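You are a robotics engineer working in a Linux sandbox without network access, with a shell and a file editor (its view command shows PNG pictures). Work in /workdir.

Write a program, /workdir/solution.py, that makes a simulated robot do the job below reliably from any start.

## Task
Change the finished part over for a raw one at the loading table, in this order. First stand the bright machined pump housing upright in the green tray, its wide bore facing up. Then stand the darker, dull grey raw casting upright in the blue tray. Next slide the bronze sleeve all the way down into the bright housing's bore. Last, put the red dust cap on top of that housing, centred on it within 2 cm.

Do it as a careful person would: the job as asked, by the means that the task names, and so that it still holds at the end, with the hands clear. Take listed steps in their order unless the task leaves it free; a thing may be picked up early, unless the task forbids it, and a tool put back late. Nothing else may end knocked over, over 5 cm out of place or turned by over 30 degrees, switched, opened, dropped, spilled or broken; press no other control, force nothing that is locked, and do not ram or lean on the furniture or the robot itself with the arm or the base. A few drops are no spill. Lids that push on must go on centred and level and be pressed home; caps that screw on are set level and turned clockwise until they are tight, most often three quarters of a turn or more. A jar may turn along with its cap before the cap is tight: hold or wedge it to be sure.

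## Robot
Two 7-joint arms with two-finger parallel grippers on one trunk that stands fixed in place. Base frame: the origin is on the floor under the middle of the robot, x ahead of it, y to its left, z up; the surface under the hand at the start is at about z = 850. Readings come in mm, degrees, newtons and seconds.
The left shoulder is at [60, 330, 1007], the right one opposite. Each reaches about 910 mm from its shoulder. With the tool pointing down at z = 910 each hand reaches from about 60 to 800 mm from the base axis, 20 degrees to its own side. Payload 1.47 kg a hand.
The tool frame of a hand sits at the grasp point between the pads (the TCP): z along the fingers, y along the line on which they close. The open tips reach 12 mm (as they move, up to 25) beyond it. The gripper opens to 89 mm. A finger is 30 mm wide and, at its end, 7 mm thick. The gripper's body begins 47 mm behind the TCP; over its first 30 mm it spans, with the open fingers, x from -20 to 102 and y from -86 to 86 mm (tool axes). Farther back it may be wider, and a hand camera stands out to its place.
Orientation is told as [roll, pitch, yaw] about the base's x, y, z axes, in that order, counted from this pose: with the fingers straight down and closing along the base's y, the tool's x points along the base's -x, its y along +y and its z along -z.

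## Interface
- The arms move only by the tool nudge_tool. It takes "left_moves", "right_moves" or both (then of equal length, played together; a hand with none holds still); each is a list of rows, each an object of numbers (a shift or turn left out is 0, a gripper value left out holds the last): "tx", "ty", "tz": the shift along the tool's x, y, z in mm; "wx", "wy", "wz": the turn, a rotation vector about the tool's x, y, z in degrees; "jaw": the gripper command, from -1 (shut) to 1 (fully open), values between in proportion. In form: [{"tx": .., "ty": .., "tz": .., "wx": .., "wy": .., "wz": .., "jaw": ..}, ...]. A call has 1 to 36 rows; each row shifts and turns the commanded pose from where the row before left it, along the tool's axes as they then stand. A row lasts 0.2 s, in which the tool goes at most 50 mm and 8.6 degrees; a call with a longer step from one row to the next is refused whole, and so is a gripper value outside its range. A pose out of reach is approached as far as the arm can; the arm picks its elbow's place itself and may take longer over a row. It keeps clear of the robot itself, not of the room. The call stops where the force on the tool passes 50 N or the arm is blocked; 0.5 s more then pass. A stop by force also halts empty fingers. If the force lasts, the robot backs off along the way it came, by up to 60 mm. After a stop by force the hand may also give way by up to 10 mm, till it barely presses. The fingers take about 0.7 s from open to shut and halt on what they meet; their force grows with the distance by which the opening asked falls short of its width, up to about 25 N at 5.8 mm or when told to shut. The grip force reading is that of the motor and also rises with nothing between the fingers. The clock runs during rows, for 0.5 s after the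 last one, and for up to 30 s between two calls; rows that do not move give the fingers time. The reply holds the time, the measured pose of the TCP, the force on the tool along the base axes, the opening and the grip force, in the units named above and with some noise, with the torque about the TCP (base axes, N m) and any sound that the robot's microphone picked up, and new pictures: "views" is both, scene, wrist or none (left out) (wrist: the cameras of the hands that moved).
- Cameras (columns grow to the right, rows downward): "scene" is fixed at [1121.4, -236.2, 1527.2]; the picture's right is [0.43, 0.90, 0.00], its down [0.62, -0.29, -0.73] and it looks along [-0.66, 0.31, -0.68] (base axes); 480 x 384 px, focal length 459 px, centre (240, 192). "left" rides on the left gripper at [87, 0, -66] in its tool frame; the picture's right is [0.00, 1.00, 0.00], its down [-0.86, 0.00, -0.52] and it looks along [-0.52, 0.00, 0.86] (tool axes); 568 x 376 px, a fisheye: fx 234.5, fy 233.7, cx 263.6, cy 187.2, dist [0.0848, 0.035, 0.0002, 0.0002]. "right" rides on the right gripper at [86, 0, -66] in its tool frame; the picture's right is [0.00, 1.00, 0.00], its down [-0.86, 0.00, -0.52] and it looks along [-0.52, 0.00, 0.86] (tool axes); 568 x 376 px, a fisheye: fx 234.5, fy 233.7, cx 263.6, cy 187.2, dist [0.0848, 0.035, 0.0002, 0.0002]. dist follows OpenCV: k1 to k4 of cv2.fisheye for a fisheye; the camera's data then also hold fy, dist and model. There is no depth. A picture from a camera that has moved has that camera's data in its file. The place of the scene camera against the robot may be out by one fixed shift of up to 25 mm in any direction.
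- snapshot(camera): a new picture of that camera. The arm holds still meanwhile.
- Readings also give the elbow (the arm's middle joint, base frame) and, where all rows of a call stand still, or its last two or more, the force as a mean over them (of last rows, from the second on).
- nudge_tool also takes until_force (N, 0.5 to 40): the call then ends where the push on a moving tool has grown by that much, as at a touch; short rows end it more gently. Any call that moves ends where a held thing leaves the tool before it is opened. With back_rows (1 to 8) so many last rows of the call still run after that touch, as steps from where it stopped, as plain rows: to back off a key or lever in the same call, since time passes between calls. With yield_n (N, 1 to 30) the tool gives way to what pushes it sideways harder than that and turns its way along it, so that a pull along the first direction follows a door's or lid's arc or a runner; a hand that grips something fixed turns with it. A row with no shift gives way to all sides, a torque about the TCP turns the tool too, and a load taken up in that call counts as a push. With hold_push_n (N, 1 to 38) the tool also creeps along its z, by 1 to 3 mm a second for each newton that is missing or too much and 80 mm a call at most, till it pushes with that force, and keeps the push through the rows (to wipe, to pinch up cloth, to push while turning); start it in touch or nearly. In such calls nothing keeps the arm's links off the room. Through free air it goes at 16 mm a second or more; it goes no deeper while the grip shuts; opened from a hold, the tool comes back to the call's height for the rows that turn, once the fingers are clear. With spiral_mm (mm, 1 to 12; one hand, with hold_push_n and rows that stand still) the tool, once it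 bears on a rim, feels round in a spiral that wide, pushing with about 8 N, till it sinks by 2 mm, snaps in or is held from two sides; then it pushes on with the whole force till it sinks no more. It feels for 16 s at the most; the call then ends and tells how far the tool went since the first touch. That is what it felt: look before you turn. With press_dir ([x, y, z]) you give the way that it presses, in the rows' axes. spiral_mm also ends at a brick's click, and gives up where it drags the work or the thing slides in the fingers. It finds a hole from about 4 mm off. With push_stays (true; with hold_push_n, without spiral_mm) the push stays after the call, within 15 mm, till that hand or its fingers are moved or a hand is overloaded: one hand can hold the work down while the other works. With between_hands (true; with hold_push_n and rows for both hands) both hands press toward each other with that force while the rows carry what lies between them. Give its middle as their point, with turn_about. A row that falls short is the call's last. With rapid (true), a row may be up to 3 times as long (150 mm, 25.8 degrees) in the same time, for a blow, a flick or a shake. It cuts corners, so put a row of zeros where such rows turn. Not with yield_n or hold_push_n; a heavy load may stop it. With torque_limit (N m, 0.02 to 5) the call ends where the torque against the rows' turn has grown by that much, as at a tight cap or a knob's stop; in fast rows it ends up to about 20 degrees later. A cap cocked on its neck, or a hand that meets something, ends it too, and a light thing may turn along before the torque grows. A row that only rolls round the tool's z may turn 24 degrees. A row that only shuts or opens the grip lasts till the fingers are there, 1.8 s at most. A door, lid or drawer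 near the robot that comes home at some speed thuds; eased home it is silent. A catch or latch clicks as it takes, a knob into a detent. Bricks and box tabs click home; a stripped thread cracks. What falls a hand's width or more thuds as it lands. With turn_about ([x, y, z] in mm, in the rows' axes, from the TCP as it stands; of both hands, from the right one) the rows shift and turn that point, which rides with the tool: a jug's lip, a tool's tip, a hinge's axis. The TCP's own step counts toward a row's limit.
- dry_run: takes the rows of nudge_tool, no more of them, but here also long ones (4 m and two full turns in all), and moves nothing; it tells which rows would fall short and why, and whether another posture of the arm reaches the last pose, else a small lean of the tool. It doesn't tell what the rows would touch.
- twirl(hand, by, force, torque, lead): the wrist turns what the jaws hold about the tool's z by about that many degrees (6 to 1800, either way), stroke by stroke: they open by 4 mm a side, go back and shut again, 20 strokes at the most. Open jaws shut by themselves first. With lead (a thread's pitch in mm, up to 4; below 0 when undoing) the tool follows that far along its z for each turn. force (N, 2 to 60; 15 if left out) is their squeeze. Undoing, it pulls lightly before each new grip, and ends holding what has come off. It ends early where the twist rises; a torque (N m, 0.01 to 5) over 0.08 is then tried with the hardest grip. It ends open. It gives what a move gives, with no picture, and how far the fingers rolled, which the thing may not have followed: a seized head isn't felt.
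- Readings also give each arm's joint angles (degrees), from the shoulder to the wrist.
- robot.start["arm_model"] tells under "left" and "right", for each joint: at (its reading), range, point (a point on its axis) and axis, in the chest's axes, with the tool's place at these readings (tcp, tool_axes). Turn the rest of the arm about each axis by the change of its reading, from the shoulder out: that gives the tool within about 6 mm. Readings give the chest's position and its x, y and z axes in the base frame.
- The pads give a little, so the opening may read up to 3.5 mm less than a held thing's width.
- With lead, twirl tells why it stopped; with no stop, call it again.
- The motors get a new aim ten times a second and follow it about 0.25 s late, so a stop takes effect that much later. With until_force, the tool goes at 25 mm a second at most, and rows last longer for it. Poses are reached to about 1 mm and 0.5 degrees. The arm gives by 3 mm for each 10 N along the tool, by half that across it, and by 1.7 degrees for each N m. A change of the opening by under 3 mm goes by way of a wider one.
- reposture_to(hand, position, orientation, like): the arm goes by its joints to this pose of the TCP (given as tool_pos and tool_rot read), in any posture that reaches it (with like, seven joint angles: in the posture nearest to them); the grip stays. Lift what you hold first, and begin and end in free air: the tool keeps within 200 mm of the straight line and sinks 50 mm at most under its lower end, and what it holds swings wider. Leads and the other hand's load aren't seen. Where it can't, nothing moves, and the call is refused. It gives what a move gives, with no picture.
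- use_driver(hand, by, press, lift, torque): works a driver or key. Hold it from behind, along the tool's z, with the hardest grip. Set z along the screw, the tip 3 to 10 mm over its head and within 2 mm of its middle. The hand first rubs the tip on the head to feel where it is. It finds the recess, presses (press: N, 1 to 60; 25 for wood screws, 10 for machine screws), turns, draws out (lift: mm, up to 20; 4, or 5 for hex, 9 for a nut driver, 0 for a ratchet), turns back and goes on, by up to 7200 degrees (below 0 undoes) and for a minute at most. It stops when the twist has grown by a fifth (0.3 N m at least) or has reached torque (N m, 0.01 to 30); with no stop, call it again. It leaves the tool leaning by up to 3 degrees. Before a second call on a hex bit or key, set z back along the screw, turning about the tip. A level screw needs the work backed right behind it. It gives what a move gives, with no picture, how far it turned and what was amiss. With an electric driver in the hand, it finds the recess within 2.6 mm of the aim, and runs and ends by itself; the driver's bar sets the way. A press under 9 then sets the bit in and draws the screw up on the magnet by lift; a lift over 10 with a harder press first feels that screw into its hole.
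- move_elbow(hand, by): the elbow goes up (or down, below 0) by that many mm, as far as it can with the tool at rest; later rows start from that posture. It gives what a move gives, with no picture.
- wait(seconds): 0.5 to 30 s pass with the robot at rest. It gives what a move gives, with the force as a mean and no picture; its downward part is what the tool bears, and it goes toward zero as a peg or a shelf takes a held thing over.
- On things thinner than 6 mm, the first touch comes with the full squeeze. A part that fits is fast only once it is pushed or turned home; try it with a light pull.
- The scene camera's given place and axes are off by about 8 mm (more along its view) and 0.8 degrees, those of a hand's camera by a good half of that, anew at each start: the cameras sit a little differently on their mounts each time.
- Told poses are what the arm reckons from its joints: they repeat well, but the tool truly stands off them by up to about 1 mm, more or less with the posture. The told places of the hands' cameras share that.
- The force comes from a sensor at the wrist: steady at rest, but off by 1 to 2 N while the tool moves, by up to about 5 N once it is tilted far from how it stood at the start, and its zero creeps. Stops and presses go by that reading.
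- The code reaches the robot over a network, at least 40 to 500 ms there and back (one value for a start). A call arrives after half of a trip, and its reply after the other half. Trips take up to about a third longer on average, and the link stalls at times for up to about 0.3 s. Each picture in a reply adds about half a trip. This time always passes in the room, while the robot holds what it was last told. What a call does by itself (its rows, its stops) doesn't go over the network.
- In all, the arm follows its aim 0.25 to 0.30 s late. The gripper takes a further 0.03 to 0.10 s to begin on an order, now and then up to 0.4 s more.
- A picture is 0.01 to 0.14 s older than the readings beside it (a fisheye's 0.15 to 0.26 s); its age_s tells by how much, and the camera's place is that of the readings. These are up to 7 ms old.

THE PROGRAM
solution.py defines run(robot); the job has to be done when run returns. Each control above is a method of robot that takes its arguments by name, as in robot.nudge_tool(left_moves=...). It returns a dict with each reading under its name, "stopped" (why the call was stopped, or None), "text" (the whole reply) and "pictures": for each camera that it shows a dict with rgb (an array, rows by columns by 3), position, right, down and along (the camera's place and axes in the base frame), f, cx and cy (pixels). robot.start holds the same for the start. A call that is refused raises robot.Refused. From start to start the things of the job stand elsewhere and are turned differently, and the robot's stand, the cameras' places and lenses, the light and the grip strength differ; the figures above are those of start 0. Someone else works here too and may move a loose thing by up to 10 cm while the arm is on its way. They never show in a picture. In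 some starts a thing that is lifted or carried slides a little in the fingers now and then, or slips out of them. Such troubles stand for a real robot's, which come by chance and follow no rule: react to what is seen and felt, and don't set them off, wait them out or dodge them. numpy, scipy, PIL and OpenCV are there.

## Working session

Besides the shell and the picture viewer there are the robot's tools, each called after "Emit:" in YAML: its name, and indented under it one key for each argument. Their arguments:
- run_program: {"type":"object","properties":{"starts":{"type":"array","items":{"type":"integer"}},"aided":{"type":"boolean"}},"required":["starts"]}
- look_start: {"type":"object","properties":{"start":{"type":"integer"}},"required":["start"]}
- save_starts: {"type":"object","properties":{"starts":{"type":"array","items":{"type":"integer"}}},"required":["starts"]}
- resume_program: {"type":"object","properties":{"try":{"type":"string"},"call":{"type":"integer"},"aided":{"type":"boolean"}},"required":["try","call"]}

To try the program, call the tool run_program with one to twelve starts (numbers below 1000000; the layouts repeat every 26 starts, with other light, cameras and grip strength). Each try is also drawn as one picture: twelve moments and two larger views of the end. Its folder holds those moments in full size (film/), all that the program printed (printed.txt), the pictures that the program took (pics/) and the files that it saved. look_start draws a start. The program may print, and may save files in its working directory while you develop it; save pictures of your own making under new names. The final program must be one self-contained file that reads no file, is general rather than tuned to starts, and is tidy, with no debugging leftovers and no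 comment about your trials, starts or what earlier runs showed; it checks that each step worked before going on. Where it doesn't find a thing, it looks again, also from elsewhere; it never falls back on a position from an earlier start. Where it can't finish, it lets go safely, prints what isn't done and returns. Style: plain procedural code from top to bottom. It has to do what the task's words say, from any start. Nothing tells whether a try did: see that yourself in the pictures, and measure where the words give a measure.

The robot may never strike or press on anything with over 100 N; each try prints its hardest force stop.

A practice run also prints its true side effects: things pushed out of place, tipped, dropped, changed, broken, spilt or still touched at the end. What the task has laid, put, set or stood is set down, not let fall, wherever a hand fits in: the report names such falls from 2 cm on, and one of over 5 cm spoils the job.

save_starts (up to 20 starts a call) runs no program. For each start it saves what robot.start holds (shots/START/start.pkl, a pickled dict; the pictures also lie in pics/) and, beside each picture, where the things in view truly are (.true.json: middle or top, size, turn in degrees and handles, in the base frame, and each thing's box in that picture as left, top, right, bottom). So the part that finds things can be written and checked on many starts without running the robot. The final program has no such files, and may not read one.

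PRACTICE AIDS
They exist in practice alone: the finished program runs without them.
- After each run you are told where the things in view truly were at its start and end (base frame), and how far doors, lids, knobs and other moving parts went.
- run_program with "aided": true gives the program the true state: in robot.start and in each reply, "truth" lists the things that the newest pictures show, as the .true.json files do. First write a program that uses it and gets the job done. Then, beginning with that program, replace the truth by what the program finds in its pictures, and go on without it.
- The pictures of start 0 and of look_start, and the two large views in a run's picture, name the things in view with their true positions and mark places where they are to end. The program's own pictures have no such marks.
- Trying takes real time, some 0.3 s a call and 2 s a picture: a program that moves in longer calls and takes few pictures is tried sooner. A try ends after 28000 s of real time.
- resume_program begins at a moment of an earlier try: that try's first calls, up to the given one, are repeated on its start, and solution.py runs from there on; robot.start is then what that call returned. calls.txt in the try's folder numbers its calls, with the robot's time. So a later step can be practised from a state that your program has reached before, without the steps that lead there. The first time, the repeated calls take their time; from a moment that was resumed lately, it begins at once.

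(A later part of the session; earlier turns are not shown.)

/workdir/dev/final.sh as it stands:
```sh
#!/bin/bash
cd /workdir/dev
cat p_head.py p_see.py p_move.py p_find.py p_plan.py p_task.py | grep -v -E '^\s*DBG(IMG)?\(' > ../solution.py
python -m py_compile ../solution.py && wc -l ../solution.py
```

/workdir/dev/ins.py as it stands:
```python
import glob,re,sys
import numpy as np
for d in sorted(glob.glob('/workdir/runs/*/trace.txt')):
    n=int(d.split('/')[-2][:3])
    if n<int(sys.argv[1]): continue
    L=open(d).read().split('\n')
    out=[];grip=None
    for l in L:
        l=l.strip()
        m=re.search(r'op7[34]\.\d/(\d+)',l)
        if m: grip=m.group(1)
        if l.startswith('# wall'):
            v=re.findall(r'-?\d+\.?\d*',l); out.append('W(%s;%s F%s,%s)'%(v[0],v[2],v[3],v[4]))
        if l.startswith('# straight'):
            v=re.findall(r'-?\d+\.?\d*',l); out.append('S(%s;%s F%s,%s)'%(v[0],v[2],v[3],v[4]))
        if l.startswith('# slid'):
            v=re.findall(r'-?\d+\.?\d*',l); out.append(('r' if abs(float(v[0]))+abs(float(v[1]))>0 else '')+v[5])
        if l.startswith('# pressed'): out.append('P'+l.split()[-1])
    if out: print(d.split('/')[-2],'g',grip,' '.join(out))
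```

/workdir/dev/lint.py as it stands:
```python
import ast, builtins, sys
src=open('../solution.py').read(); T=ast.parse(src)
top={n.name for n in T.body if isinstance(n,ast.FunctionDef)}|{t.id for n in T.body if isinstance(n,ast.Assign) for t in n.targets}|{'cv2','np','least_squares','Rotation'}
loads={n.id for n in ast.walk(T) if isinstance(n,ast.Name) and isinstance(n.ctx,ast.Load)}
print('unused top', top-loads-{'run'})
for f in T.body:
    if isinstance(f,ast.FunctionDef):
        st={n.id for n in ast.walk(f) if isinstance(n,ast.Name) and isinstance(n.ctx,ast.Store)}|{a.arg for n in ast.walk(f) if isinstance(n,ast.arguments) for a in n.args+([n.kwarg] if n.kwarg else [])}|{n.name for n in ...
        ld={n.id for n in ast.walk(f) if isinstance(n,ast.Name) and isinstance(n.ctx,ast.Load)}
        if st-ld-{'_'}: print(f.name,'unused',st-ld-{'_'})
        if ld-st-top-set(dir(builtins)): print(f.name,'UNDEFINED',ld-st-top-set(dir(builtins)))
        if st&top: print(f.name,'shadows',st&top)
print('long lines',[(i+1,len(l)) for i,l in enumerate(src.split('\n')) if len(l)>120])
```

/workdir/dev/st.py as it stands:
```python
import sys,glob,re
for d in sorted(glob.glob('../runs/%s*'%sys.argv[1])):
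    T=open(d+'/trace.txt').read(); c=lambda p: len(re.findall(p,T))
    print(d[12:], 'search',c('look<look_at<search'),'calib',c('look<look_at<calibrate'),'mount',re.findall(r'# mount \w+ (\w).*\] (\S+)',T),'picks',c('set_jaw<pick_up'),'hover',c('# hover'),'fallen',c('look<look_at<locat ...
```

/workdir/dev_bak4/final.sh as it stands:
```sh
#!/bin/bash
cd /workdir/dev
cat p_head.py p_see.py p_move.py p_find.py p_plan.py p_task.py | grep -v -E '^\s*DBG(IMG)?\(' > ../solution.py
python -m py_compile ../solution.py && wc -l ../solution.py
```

Emit:
run_program:
  starts: [118,142,21,22,126,4,19,119,139,9,16,20]
  aided: true

```text
start 118: the program ran to its end; ended at 355 s after 130 calls; force stops 0; side effects: none; picture: runs/048_start118/film.png
truly, at the start (base frame, mm): machined pump housing middle [494.0, -101.0, 898.0], turned -90.0 degrees; green parts tray top [580.0, 195.0, 854.0], turned -90.0 degrees; raw casting middle [507.0, 264.0, 898.0], turned -90.0 degrees; bronze sleeve middle [327.0, 2.0, 877.0], turned 25.0 degrees; dust cap middle [362.0, 221.0, 866.0], turned 119.0 degrees; parts tray middle [537.0, -140.0, 867.0], turned -90.0 degrees; sponge middle [380.0, 350.0, 866.0]; parts tray middle [580.0, 195.0, 867.0], turned -90.0 degrees; chip brush middle [400.0, 500.0, 859.0], turned -90.0 degrees; left table drawer middle [432.0, 140.0, 726.0], slid to 0.0 (shut 0.0, open 320.0)
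truly, at the end (base frame, mm): machined pump housing middle [627.0, 142.0, 898.0], turned -77.0 degrees; green parts tray top [580.0, 195.0, 854.0], turned -90.0 degrees; raw casting middle [537.0, -105.0, 898.0], turned -91.0 degrees; blue parts tray top [537.0, -140.0, 854.0], turned -90.0 degrees; bronze sleeve middle [629.0, 144.0, 917.0], turned 24.0 degrees; No 1 housing's bore top [629.0, 144.0, 888.0], turned -83.0 degrees; dust cap middle [629.0, 144.0, 960.0], turned 137.0 degrees; chip brush middle [400.0, 500.0, 859.0], turned -90.0 degrees; sponge middle [380.0, 350.0, 866.0]; pin gauge middle [615.0, -573.0, 893.0], turned -90.0 degrees; pin gauge middle [615.0, -541.0, 893.0], turned -90.0 degrees; pin gauge middle [615.0, -605.0, 893.0], turned -90.0 degrees; pin gauge middle [615.0, -637.0, 893.0], turned -90.0 degrees; pin gauge middle [615.0, -669.0, 893.0], turned -90.0 degrees; pin gauge block middle [615.0, -605.0, 865.0], turned -90.0 degrees; right table drawer middle [432.0, -510.0, 726.0], slid to 0.0 (shut 0.0, open 320.0)
truly, parts that move: left table drawer slides from 0 (shut) to 320 (open) mm: 0 at the start, 0 to 0 on the way, 0 at the end; right table drawer slides from 0 (shut) to 320 (open) mm: 0 at the start, 0 to 0 on the way, 0 at the end
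Done.

start 142: the program ran to its end; ended at 327 s after 128 calls; force stops 0; side effects: none; picture: runs/048_start142/film.png
truly, at the start (base frame, mm): machined pump housing middle [544.0, -128.0, 898.0], turned -90.0 degrees; green parts tray top [630.0, 168.0, 854.0], turned -90.0 degrees; raw casting middle [557.0, 237.0, 898.0], turned -90.0 degrees; blue parts tray top [587.0, -167.0, 854.0], turned -90.0 degrees; bronze sleeve middle [366.0, 73.0, 877.0], turned -10.0 degrees; dust cap middle [394.0, 234.0, 866.0], turned -14.0 degrees; sponge middle [430.0, 400.0, 866.0]; parts tray middle [630.0, 168.0, 867.0], turned -90.0 degrees; parts tray middle [587.0, -167.0, 867.0], turned -90.0 degrees; left table drawer middle [482.0, 190.0, 726.0], slid to 0.0 (shut 0.0, open 320.0)
truly, at the end (base frame, mm): machined pump housing middle [675.0, 116.0, 898.0], turned -133.0 degrees; green parts tray top [630.0, 168.0, 854.0], turned -90.0 degrees; raw casting middle [538.0, -115.0, 898.0], turned -77.0 degrees; blue parts tray top [587.0, -167.0, 854.0], turned -90.0 degrees; bronze sleeve middle [678.0, 115.0, 917.0], turned -10.0 degrees; No 1 housing's bore top [678.0, 115.0, 888.0], turned -139.0 degrees; dust cap middle [678.0, 115.0, 960.0], turned -16.0 degrees; chip brush middle [450.0, 550.0, 859.0], turned -90.0 degrees; sponge middle [430.0, 400.0, 866.0]; pin gauge middle [665.0, -568.0, 893.0], turned -90.0 degrees; pin gauge middle [665.0, -600.0, 893.0], turned -90.0 degrees; right table drawer middle [482.0, -460.0, 726.0], slid to 0.0 (shut 0.0, open 320.0)
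truly, parts that move: left table drawer slides from 0 (shut) to 320 (open) mm: 0 at the start, 0 to 0 on the way, 0 at the end; right table drawer slides from 0 (shut) to 320 (open) mm: 0 at the start, 0 to 0 on the way, 0 at the end
Done.

start 21: the program ran to its end; ended at 383 s after 137 calls; force stops 0; side effects: none; picture: runs/048_start21/film.png
truly, at the start (base frame, mm): machined pump housing middle [460.0, -236.0, 898.0], turned -90.0 degrees; green parts tray top [546.0, 60.0, 854.0], turned -90.0 degrees; raw casting middle [473.0, 129.0, 898.0], turned -90.0 degrees; blue parts tray top [503.0, -275.0, 854.0], turned -90.0 degrees; bronze sleeve middle [321.0, -191.0, 877.0], turned -90.0 degrees; dust cap middle [326.0, 162.0, 866.0], turned 47.0 degrees; parts tray middle [503.0, -275.0, 867.0], turned -90.0 degrees; parts tray middle [546.0, 60.0, 867.0], turned -90.0 degrees; sponge middle [380.0, 350.0, 866.0]
truly, at the end (base frame, mm): machined pump housing middle [593.0, 5.0, 898.0], turned -90.0 degrees; green parts tray top [546.0, 60.0, 854.0], turned -90.0 degrees; raw casting middle [471.0, -225.0, 898.0], turned -25.0 degrees; blue parts tray top [503.0, -275.0, 854.0], turned -90.0 degrees; bronze sleeve middle [596.0, 6.0, 917.0], turned -60.0 degrees; No 1 housing's bore top [596.0, 6.0, 888.0], turned -96.0 degrees; dust cap middle [596.0, 5.0, 960.0], turned -29.0 degrees; chip brush middle [400.0, 500.0, 859.0], turned -90.0 degrees; sponge middle [380.0, 350.0, 866.0]; hex key middle [566.0, -550.0, 852.0], turned -78.0 degrees; pin gauge middle [581.0, -676.0, 893.0], turned -90.0 degrees; pin gauge middle [581.0, -708.0, 893.0], turned -90.0 degrees; right table drawer middle [432.0, -510.0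, 726.0], slid to 0.0 (shut 0.0, open 320.0); pin gauge block middle [581.0, -740.0, 865.0], turned -90.0 degrees; tool holder middle [330.0, -955.0, 937.0], turned -90.0 degrees; parts tray middle [503.0, -275.0, 867.0], turned -90.0 degrees
truly, parts that move: right table drawer slides from 0 (shut) to 320 (open) mm: 0 at the start, 0 to 0 on the way, 0 at the end; left table drawer slides from 0 (shut) to 320 (open) mm: 0 at the start, 0 to 0 on the way, 0 at the end
The casting slipped on the way.
Done.

start 22: the program ran to its end; ended at 356 s after 128 calls; force stops 0; side effects: none; picture: runs/048_start22/film.png
truly, at the start (base frame, mm): machined pump housing middle [594.0, -38.0, 898.0], turned -90.0 degrees; green parts tray top [680.0, 258.0, 854.0], turned -90.0 degrees; raw casting middle [607.0, 327.0, 898.0], turned -90.0 degrees; bronze sleeve middle [433.0, 37.0, 877.0], turned -13.0 degrees; dust cap middle [430.0, 258.0, 866.0], turned 112.0 degrees; sponge middle [480.0, 400.0, 866.0]; parts tray middle [637.0, -77.0, 867.0], turned -90.0 degrees
truly, at the end (base frame, mm): machined pump housing middle [679.0, 203.0, 898.0], turned -76.0 degrees; green parts tray top [680.0, 258.0, 854.0], turned -90.0 degrees; raw casting middle [588.0, -26.0, 898.0], turned -92.0 degrees; blue parts tray top [637.0, -77.0, 854.0], turned -90.0 degrees; bronze sleeve middle [681.0, 204.0, 917.0], turned -15.0 degrees; No 1 housing's bore top [681.0, 204.0, 888.0], turned -82.0 degrees; dust cap middle [681.0, 204.0, 960.0], turned 112.0 degrees; chip brush middle [500.0, 550.0, 859.0], turned -90.0 degrees; sponge middle [480.0, 400.0, 866.0]; tool holder middle [430.0, -905.0, 937.0], turned -90.0 degrees
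truly, parts that move: left table drawer slides from 0 (shut) to 320 (open) mm: 0 at the start, 0 to 0 on the way, 0 at the end
Done.

start 126: the program ran to its end; ended at 390 s after 147 calls; force stops 0; side effects: none; picture: runs/048_start126/film.png
truly, at the start (base frame, mm): machined pump housing middle [594.0, -38.0, 898.0], turned -90.0 degrees; green parts tray top [680.0, 258.0, 854.0], turned -90.0 degrees; raw casting middle [607.0, 327.0, 898.0], turned -90.0 degrees; blue parts tray top [637.0, -77.0, 854.0], turned -90.0 degrees; bronze sleeve middle [433.0, 37.0, 877.0], turned -13.0 degrees; dust cap middle [430.0, 258.0, 866.0], turned 112.0 degrees; sponge middle [480.0, 400.0, 866.0]; parts tray middle [680.0, 258.0, 867.0], turned -90.0 degrees; parts tray middle [637.0, -77.0, 867.0], turned -90.0 degrees; chip brush middle [500.0, 550.0, 859.0], turned -90.0 degrees
truly, at the end (base frame, mm): machined pump housing middle [681.0, 204.0, 898.0], turned -77.0 degrees; raw casting middle [588.0, -25.0, 898.0], turned -91.0 degrees; blue parts tray top [637.0, -77.0, 854.0], turned -90.0 degrees; bronze sleeve middle [684.0, 206.0, 917.0], turned -13.0 degrees; No 1 housing's bore top [684.0, 206.0, 888.0], turned -83.0 degrees; dust cap middle [684.0, 206.0, 960.0], turned 110.0 degrees; chip brush middle [500.0, 550.0, 859.0], turned -90.0 degrees; sponge middle [480.0, 400.0, 866.0]
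truly, parts that move: left table drawer slides from 0 (shut) to 320 (open) mm: 0 at the start, 0 to 0 on the way, 0 at the end
Done.

start 4: the program ran to its end; ended at 442 s after 167 calls; force stops 0; side effects: none; picture: runs/048_start4/film.png
truly, at the start (base frame, mm): machined pump housing middle [650.0, -186.0, 898.0], turned -90.0 degrees; green parts tray top [736.0, 110.0, 854.0], turned -90.0 degrees; raw casting middle [663.0, 179.0, 898.0], turned -90.0 degrees; bronze sleeve middle [375.0, -72.0, 877.0], turned 110.0 degrees; dust cap middle [457.0, 206.0, 866.0], turned -100.0 degrees; sponge middle [430.0, 400.0, 866.0]
truly, at the end (base frame, mm): machined pump housing middle [672.0, 42.0, 898.0], turned 168.0 degrees; green parts tray top [736.0, 110.0, 854.0], turned -90.0 degrees; raw casting middle [659.0, -191.0, 898.0], turned -120.0 degrees; blue parts tray top [693.0, -225.0, 854.0], turned -90.0 degrees; bronze sleeve middle [673.0, 39.0, 917.0], turned 109.0 degrees; No 1 housing's bore top [673.0, 39.0, 888.0], turned 162.0 degrees; dust cap middle [673.0, 39.0, 960.0], turned -25.0 degrees; chip brush middle [450.0, 550.0, 859.0], turned -90.0 degrees; sponge middle [430.0, 400.0, 866.0]; right table drawer middle [482.0, -460.0, 726.0], slid to 0.0 (shut 0.0, open 320.0)
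truly, parts that move: left table drawer slides from 0 (shut) to 320 (open) mm: 0 at the start, 0 to 0 on the way, 0 at the end; right table drawer slides from 0 (shut) to 320 (open) mm: 0 at the start, 0 to 0 on the way, 0 at the end
The housing slipped on the way.
Done.

start 19: the program ran to its end; ended at 375 s after 152 calls; force stops 0; side effects: none; picture: runs/048_start19/film.png
truly, at the start (base frame, mm): machined pump housing middle [544.0, -157.0, 898.0], turned -90.0 degrees; green parts tray top [630.0, 139.0, 854.0], turned -90.0 degrees; raw casting middle [557.0, 208.0, 898.0], turned -90.0 degrees; blue parts tray top [587.0, -196.0, 854.0], turned -90.0 degrees; bronze sleeve middle [377.0, -192.0, 877.0], turned -113.0 degrees; dust cap middle [409.0, 105.0, 866.0], turned -40.0 degrees; parts tray middle [587.0, -196.0, 867.0], turned -90.0 degrees; parts tray middle [630.0, 139.0, 867.0], turned -90.0 degrees
truly, at the end (base frame, mm): machined pump housing middle [675.0, 86.0, 898.0], turned -121.0 degrees; green parts tray top [630.0, 139.0, 854.0], turned -90.0 degrees; raw casting middle [538.0, -145.0, 898.0], turned -46.0 degrees; blue parts tray top [587.0, -196.0, 854.0], turned -90.0 degrees; bronze sleeve middle [678.0, 86.0, 917.0], turned -143.0 degrees; No 1 housing's bore top [678.0, 86.0, 888.0], turned -127.0 degrees; dust cap middle [677.0, 86.0, 960.0], turned -34.0 degrees; chip brush middle [450.0, 550.0, 859.0], turned -90.0 degrees; sponge middle [430.0, 400.0, 866.0]; pin gauge middle [665.0, -597.0, 893.0], turned -90.0 degrees; pin gauge middle [665.0, -629.0, 893.0], turned -90.0 degrees; hex key middle [650.0, -471.0, 852.0], turned -78.0 degrees; pin gauge middle [665.0, -661.0,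 893.0], turned -90.0 degrees; right table drawer middle [482.0, -460.0, 726.0], slid to 0.0 (shut 0.0, open 320.0)
truly, parts that move: right table drawer slides from 0 (shut) to 320 (open) mm: 0 at the start, 0 to 0 on the way, 0 at the end; left table drawer slides from 0 (shut) to 320 (open) mm: 0 at the start, 0 to 0 on the way, 0 at the end
Done.

start 119: the program ran to its end; ended at 469 s after 170 calls; force stops 0; side effects: none; picture: runs/048_start119/film.png
truly, at the start (base frame, mm): machined pump housing middle [543.0, -186.0, 898.0], turned -90.0 degrees; green parts tray top [629.0, 110.0, 854.0], turned -90.0 degrees; raw casting middle [556.0, 179.0, 898.0], turned -90.0 degrees; blue parts tray top [586.0, -225.0, 854.0], turned -90.0 degrees; bronze sleeve middle [336.0, -356.0, 877.0], turned -82.0 degrees; dust cap middle [419.0, 265.0, 866.0], turned -166.0 degrees; parts tray middle [586.0, -225.0, 867.0], turned -90.0 degrees; parts tray middle [629.0, 110.0, 867.0], turned -90.0 degrees; sponge middle [380.0, 400.0, 866.0]; left table drawer middle [432.0, 190.0, 726.0], slid to 0.0 (shut 0.0, open 320.0)
truly, at the end (base frame, mm): machined pump housing middle [642.0, 52.0, 898.0], turned -170.0 degrees; green parts tray top [629.0, 105.0, 854.0], turned -90.0 degrees; raw casting middle [539.0, -175.0, 898.0], turned -16.0 degrees; blue parts tray top [586.0, -225.0, 854.0], turned -90.0 degrees; bronze sleeve middle [643.0, 50.0, 917.0], turned -112.0 degrees; No 1 housing's bore top [643.0, 50.0, 888.0], turned -176.0 degrees; dust cap middle [643.0, 49.0, 960.0], turned -164.0 degrees; chip brush middle [400.0, 550.0, 859.0], turned -90.0 degrees; sponge middle [380.0, 400.0, 866.0]; tool holder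 middle [330.0, -905.0, 937.0], turned -90.0 degrees; right table drawer middle [432.0, -460.0, 726.0], slid to 0.0 (shut 0.0, open 320.0); tool holder rack middle [435.0, -905.0, 881.0], turned 0.0 degrees; hex key middle [649.0, -500.0, 852.0], turned -78.0 degrees
truly, parts that move: left table drawer slides from 0 (shut) to 320 (open) mm: 0 at the start, 0 to 0 on the way, 0 at the end; right table drawer slides from 0 (shut) to 320 (open) mm: 0 at the start, 0 to 0 on the way, 0 at the end
The housing slipped on the way.
The housing slipped on the way.
Done.

start 139: the program ran to its end; ended at 344 s after 124 calls; force stops 0; side effects: none; picture: runs/048_start139/film.png
truly, at the start (base frame, mm): machined pump housing middle [544.0, -158.0, 898.0], turned -90.0 degrees; green parts tray top [630.0, 138.0, 854.0], turned -90.0 degrees; raw casting middle [557.0, 207.0, 898.0], turned -90.0 degrees; blue parts tray top [587.0, -197.0, 854.0], turned -90.0 degrees; bronze sleeve middle [376.0, -176.0, 877.0], turned 43.0 degrees; No 1 housing's bore top [547.0, -157.0, 888.0], turned -96.0 degrees; dust cap middle [397.0, 117.0, 866.0], turned -53.0 degrees; parts tray middle [630.0, 138.0, 867.0], turned -90.0 degrees; parts tray middle [587.0, -197.0, 867.0], turned -90.0 degrees; sponge middle [430.0, 400.0, 866.0]; left table drawer middle [482.0, 190.0, 726.0], slid to 0.0 (shut 0.0, open 320.0)
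truly, at the end (base frame, mm): machined pump housing middle [675.0, 87.0, 898.0], turned -121.0 degrees; green parts tray top [630.0, 138.0, 854.0], turned -90.0 degrees; raw casting middle [537.0, -146.0, 898.0], turned -46.0 degrees; blue parts tray top [587.0, -197.0, 854.0], turned -90.0 degrees; bronze sleeve middle [678.0, 87.0, 917.0], turned 25.0 degrees; No 1 housing's bore top [678.0, 87.0, 888.0], turned -127.0 degrees; dust cap middle [678.0, 88.0, 960.0], turned -24.0 degrees; chip brush middle [450.0, 550.0, 859.0], turned -90.0 degrees; sponge middle [430.0, 400.0, 866.0]; pin gauge middle [665.0, -598.0, 893.0], turned -90.0 degrees; hex key middle [650.0, -472.0, 852.0], turned -78.0 degrees; right table drawer middle [482.0, -460.0, 726.0], slid to 0.0 (shut 0.0, open 320.0)
truly, parts that move: left table drawer slides from 0 (shut) to 320 (open) mm: 0 at the start, 0 to 0 on the way, 0 at the end; right table drawer slides from 0 (shut) to 320 (open) mm: 0 at the start, 0 to 0 on the way, 0 at the end
Done.

start 9: the program ran to its end; ended at 335 s after 122 calls; force stops 0; side effects: none; picture: runs/048_start9/film.png
truly, at the start (base frame, mm): machined pump housing middle [544.0, -158.0, 898.0], turned -90.0 degrees; green parts tray top [630.0, 138.0, 854.0], turned -90.0 degrees; raw casting middle [557.0, 207.0, 898.0], turned -90.0 degrees; blue parts tray top [587.0, -197.0, 854.0], turned -90.0 degrees; bronze sleeve middle [376.0, -176.0, 877.0], turned 43.0 degrees; dust cap middle [397.0, 117.0, 866.0], turned -53.0 degrees; parts tray middle [587.0, -197.0, 867.0], turned -90.0 degrees; sponge middle [430.0, 400.0, 866.0]; parts tray middle [630.0, 138.0, 867.0], turned -90.0 degrees
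truly, at the end (base frame, mm): machined pump housing middle [675.0, 88.0, 898.0], turned -120.0 degrees; green parts tray top [630.0, 138.0, 854.0], turned -90.0 degrees; raw casting middle [538.0, -146.0, 898.0], turned -45.0 degrees; blue parts tray top [587.0, -197.0, 854.0], turned -90.0 degrees; bronze sleeve middle [678.0, 87.0, 917.0], turned 29.0 degrees; No 1 housing's bore top [678.0, 87.0, 888.0], turned -126.0 degrees; dust cap middle [679.0, 88.0, 960.0], turned -24.0 degrees; chip brush middle [450.0, 550.0, 859.0], turned -90.0 degrees; sponge middle [430.0, 400.0, 866.0]; pin gauge middle [665.0, -598.0, 893.0], turned -90.0 degrees; hex key middle [650.0, -472.0, 852.0], turned -78.0 degrees; right table drawer middle [482.0, -460.0, 726.0], slid to 0.0 (shut 0.0, open 320.0)
truly, parts that move: right table drawer slides from 0 (shut) to 320 (open) mm: 0 at the start, 0 to 0 on the way, 0 at the end; left table drawer slides from 0 (shut) to 320 (open) mm: 0 at the start, 0 to 0 on the way, 0 at the end
Done.

start 16: the program ran to its end; ended at 483 s after 166 calls; force stops 0; side effects: none; picture: runs/048_start16/film.png
truly, at the start (base frame, mm): machined pump housing middle [705.0, -136.0, 898.0], turned -90.0 degrees; green parts tray top [791.0, 160.0, 854.0], turned -90.0 degrees; raw casting middle [718.0, 229.0, 898.0], turned -90.0 degrees; blue parts tray top [748.0, -175.0, 854.0], turned -90.0 degrees; bronze sleeve middle [472.0, 45.0, 877.0], turned -50.0 degrees; No 1 housing's bore top [708.0, -135.0, 888.0], turned -96.0 degrees; dust cap middle [522.0, 274.0, 866.0], turned -121.0 degrees; tool holder middle [380.0, -855.0, 937.0], turned -90.0 degrees; tool holder middle [520.0, -855.0, 945.0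], turned -90.0 degrees; tool holder rack middle [485.0, -855.0, 881.0], turned 0.0 degrees; tool holder middle [590.0, -855.0, 949.0], turned -90.0 degrees; sponge middle [430.0, 450.0, 866.0]
truly, at the end (base frame, mm): machined pump housing middle [728.0, 87.0, 898.0], turned -4.0 degrees; green parts tray top [791.0, 160.0, 854.0], turned -90.0 degrees; raw casting middle [700.0, -225.0, 898.0], turned -167.0 degrees; blue parts tray top [748.0, -175.0, 854.0], turned -90.0 degrees; No 1 housing's bore top [727.0, 89.0, 888.0], turned -10.0 degrees; dust cap middle [727.0, 89.0, 960.0], turned 163.0 degrees; chip brush middle [450.0, 600.0, 859.0], turned -90.0 degrees; sponge middle [430.0, 450.0, 866.0]; tool holder middle [380.0, -855.0, 937.0], turned -90.0 degrees; tool holder rack middle [485.0, -855.0, 881.0], turned 0.0 degrees
truly, parts that move: left table drawer slides from 0 (shut) to 320 (open) mm: 0 at the start, 0 to 0 on the way, 0 at the end
Done.

start 20: the program ran to its end; ended at 481 s after 168 calls; force stops 0; side effects: none; picture: runs/048_start20/film.png
truly, at the start (base frame, mm): machined pump housing middle [697.0, -186.0, 898.0], turned -90.0 degrees; green parts tray top [783.0, 110.0, 854.0], turned -90.0 degrees; raw casting middle [710.0, 179.0, 898.0], turned -90.0 degrees; blue parts tray top [740.0, -225.0, 854.0], turned -90.0 degrees; bronze sleeve middle [404.0, -166.0, 877.0], turned 48.0 degrees; No 1 housing's bore top [700.0, -185.0, 888.0], turned -96.0 degrees; dust cap middle [471.0, 207.0, 866.0], turned 48.0 degrees; tool holder middle [380.0, -905.0, 937.0], turned -90.0 degrees; tool holder middle [520.0, -905.0, 945.0], turned -90.0 degrees; sponge middle [430.0, 400.0, 866.0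]; tool holder rack middle [485.0, -905.0, 881.0], turned 0.0 degrees
truly, at the end (base frame, mm): machined pump housing middle [719.0, 40.0, 898.0], turned 0.0 degrees; green parts tray top [783.0, 110.0, 854.0], turned -90.0 degrees; raw casting middle [691.0, -277.0, 898.0], turned -152.0 degrees; blue parts tray top [740.0, -225.0, 854.0], turned -90.0 degrees; No 1 housing's bore top [718.0, 42.0, 888.0], turned -6.0 degrees; dust cap middle [717.0, 43.0, 960.0], turned -27.0 degrees; chip brush middle [450.0, 550.0, 859.0], turned -90.0 degrees; sponge middle [430.0, 400.0, 866.0]; tool holder middle [380.0, -905.0, 937.0], turned -90.0 degrees; right table drawer middle [482.0, -460.0, 726.0], slid to 0.0 (shut 0.0, open 320.0)
truly, parts that move: right table drawer slides from 0 (shut) to 320 (open) mm: 0 at the start, 0 to 0 on the way, 0 at the end; left table drawer slides from 0 (shut) to 320 (open) mm: 0 at the start, 0 to 0 on the way, 0 at the end
Done.
```

```bash
cd /workdir/dev; python ins.py 48; python st.py 048 | tr -d "'" | cut -c1-200; ./final.sh; python lint.py; cp ../solution.py final_v3.py
```

```text
048_start118 g 21 W(0.3;-1.2 F0.1,-2.4) S(0.1;-18.3 F-0.6,-0.3) -31.1 P2.2
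048_start119 g 28 W(-0.2;-1.2 F3.8,-2.3) S(-0.4;-26.2 F-0.5,0.4) -26.3 P1.9
048_start126 g 28 W(-0.3;-1.3 F-0.6,-0.2) S(0.1;-24.4 F-0.9,1.1) -24.4 P2.5
048_start139 g 28 W(-0.3;-1.3 F-1.1,-0.6) S(0.2;-16.2 F-0.6,0.8) -25.3 P2.5
048_start142 g 19 W(-0.2;-1.7 F2.4,-2.1) S(-0.4;-20.5 F-0.7,0.5) -25.5 P1.9
048_start16 g 28 W(-0.;-1.4 F0.4,-2.1) S(-0.3;-16.8 F-0.5,0.4) -26.2 P0.1
048_start19 g 24 W(-0.1;-0.9 F-1.1,-2.) S(0.;-26.3 F-1.5,0.5) -26.3 P1.1
048_start20 g 28 W(0.5;-1.1 F1.4,-1.9) S(0.2;-25.3 F-0.8,-0.5) -25.6 P3.1
048_start21 g 21 W(0.8;-0.8 F1.9,-1.5) S(-0.1;-22.4 F0.4,-0.7) -26.9 P1.9
048_start22 g 23 W(-0.9;-0.9 F-0.4,-2.4) S(0.;-21.3 F-0.3,0.4) -30.8 P2.5
048_start4 g 28 W(0.2;-1.1 F3.3,-1.7) S(-0.3;-24.9 F-0.7,-0.1) -25. P2.4
048_start9 g 26 W(-0.3;-1.3 F-1.3,-2.6) S(-0.1;-26.5 F0.1,-0.3) -31.1 P2.2
start118 search 3 calib 10 mount [(s, 0.40), (c, 0.23)] picks 4 hover 4 fallen 0 face 1 slid 1 low [1.5, -0.3] press [2.2] cap [0.4] Done.
start119 search 1 calib 10 mount [(s, 0.26), (c, 0.22)] picks 6 hover 6 fallen 10 face 1 slid 1 low [1.3, 1.1] press [1.9] cap [0.2] The housing slipped on the way.|The housing slipped on the way.|Don
start126 search 2 calib 10 mount [(s, 0.37), (c, 0.34)] picks 5 hover 5 fallen 0 face 1 slid 1 low [0.0, 4.0] press [2.5] cap [-0.2] Done.
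start139 search 1 calib 10 mount [(s, 0.31), (c, 0.27)] picks 4 hover 4 fallen 0 face 1 slid 1 low [-0.7, 1.4] press [2.5] cap [0.1] Done.
start142 search 1 calib 10 mount [(s, 0.45), (c, 0.18)] picks 4 hover 4 fallen 0 face 1 slid 1 low [-0.2, 0.0] press [1.9] cap [0.7] Done.
start16 search 3 calib 10 mount [(s, 0.28), (c, 0.21)] picks 6 hover 6 fallen 0 face 1 slid 1 low [0.7, 0.3, 1.4, 1.2] press [0.1] cap [-0.2] Done.
start19 search 1 calib 10 mount [(s, 0.31), (c, 0.17)] picks 6 hover 7 fallen 0 face 1 slid 1 low [-0.1, 1.2] press [1.1] cap [-0.7] Done.
start20 search 3 calib 10 mount [(s, 0.32), (c, 0.20)] picks 6 hover 6 fallen 0 face 1 slid 1 low [0.6, 1.4, -0.1, 0.5] press [3.1] cap [-1.5] Done.
start21 search 1 calib 10 mount [(s, 0.27), (c, 0.26)] picks 5 hover 5 fallen 0 face 1 slid 1 low [1.7, 1.1] press [1.9] cap [0.3] The casting slipped on the way.|Done.
start22 search 1 calib 10 mount [(s, 0.38), (c, 0.24)] picks 4 hover 4 fallen 0 face 1 slid 1 low [-0.3, 0.1] press [2.5] cap [0.5] Done.
start4 search 1 calib 10 mount [(s, 0.37), (c, 0.24)] picks 6 hover 6 fallen 0 face 1 slid 1 low [1.8, 0.3, 1.0] press [2.4] cap [0.2] The housing slipped on the way.|Done.
start9 search 1 calib 10 mount [(s, 0.31), (c, 0.19)] picks 4 hover 4 fallen 0 face 1 slid 1 low [1.5, 0.9] press [2.2] cap [-0.1] Done.
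1453 ../solution.py
unused top set()
long lines []
```

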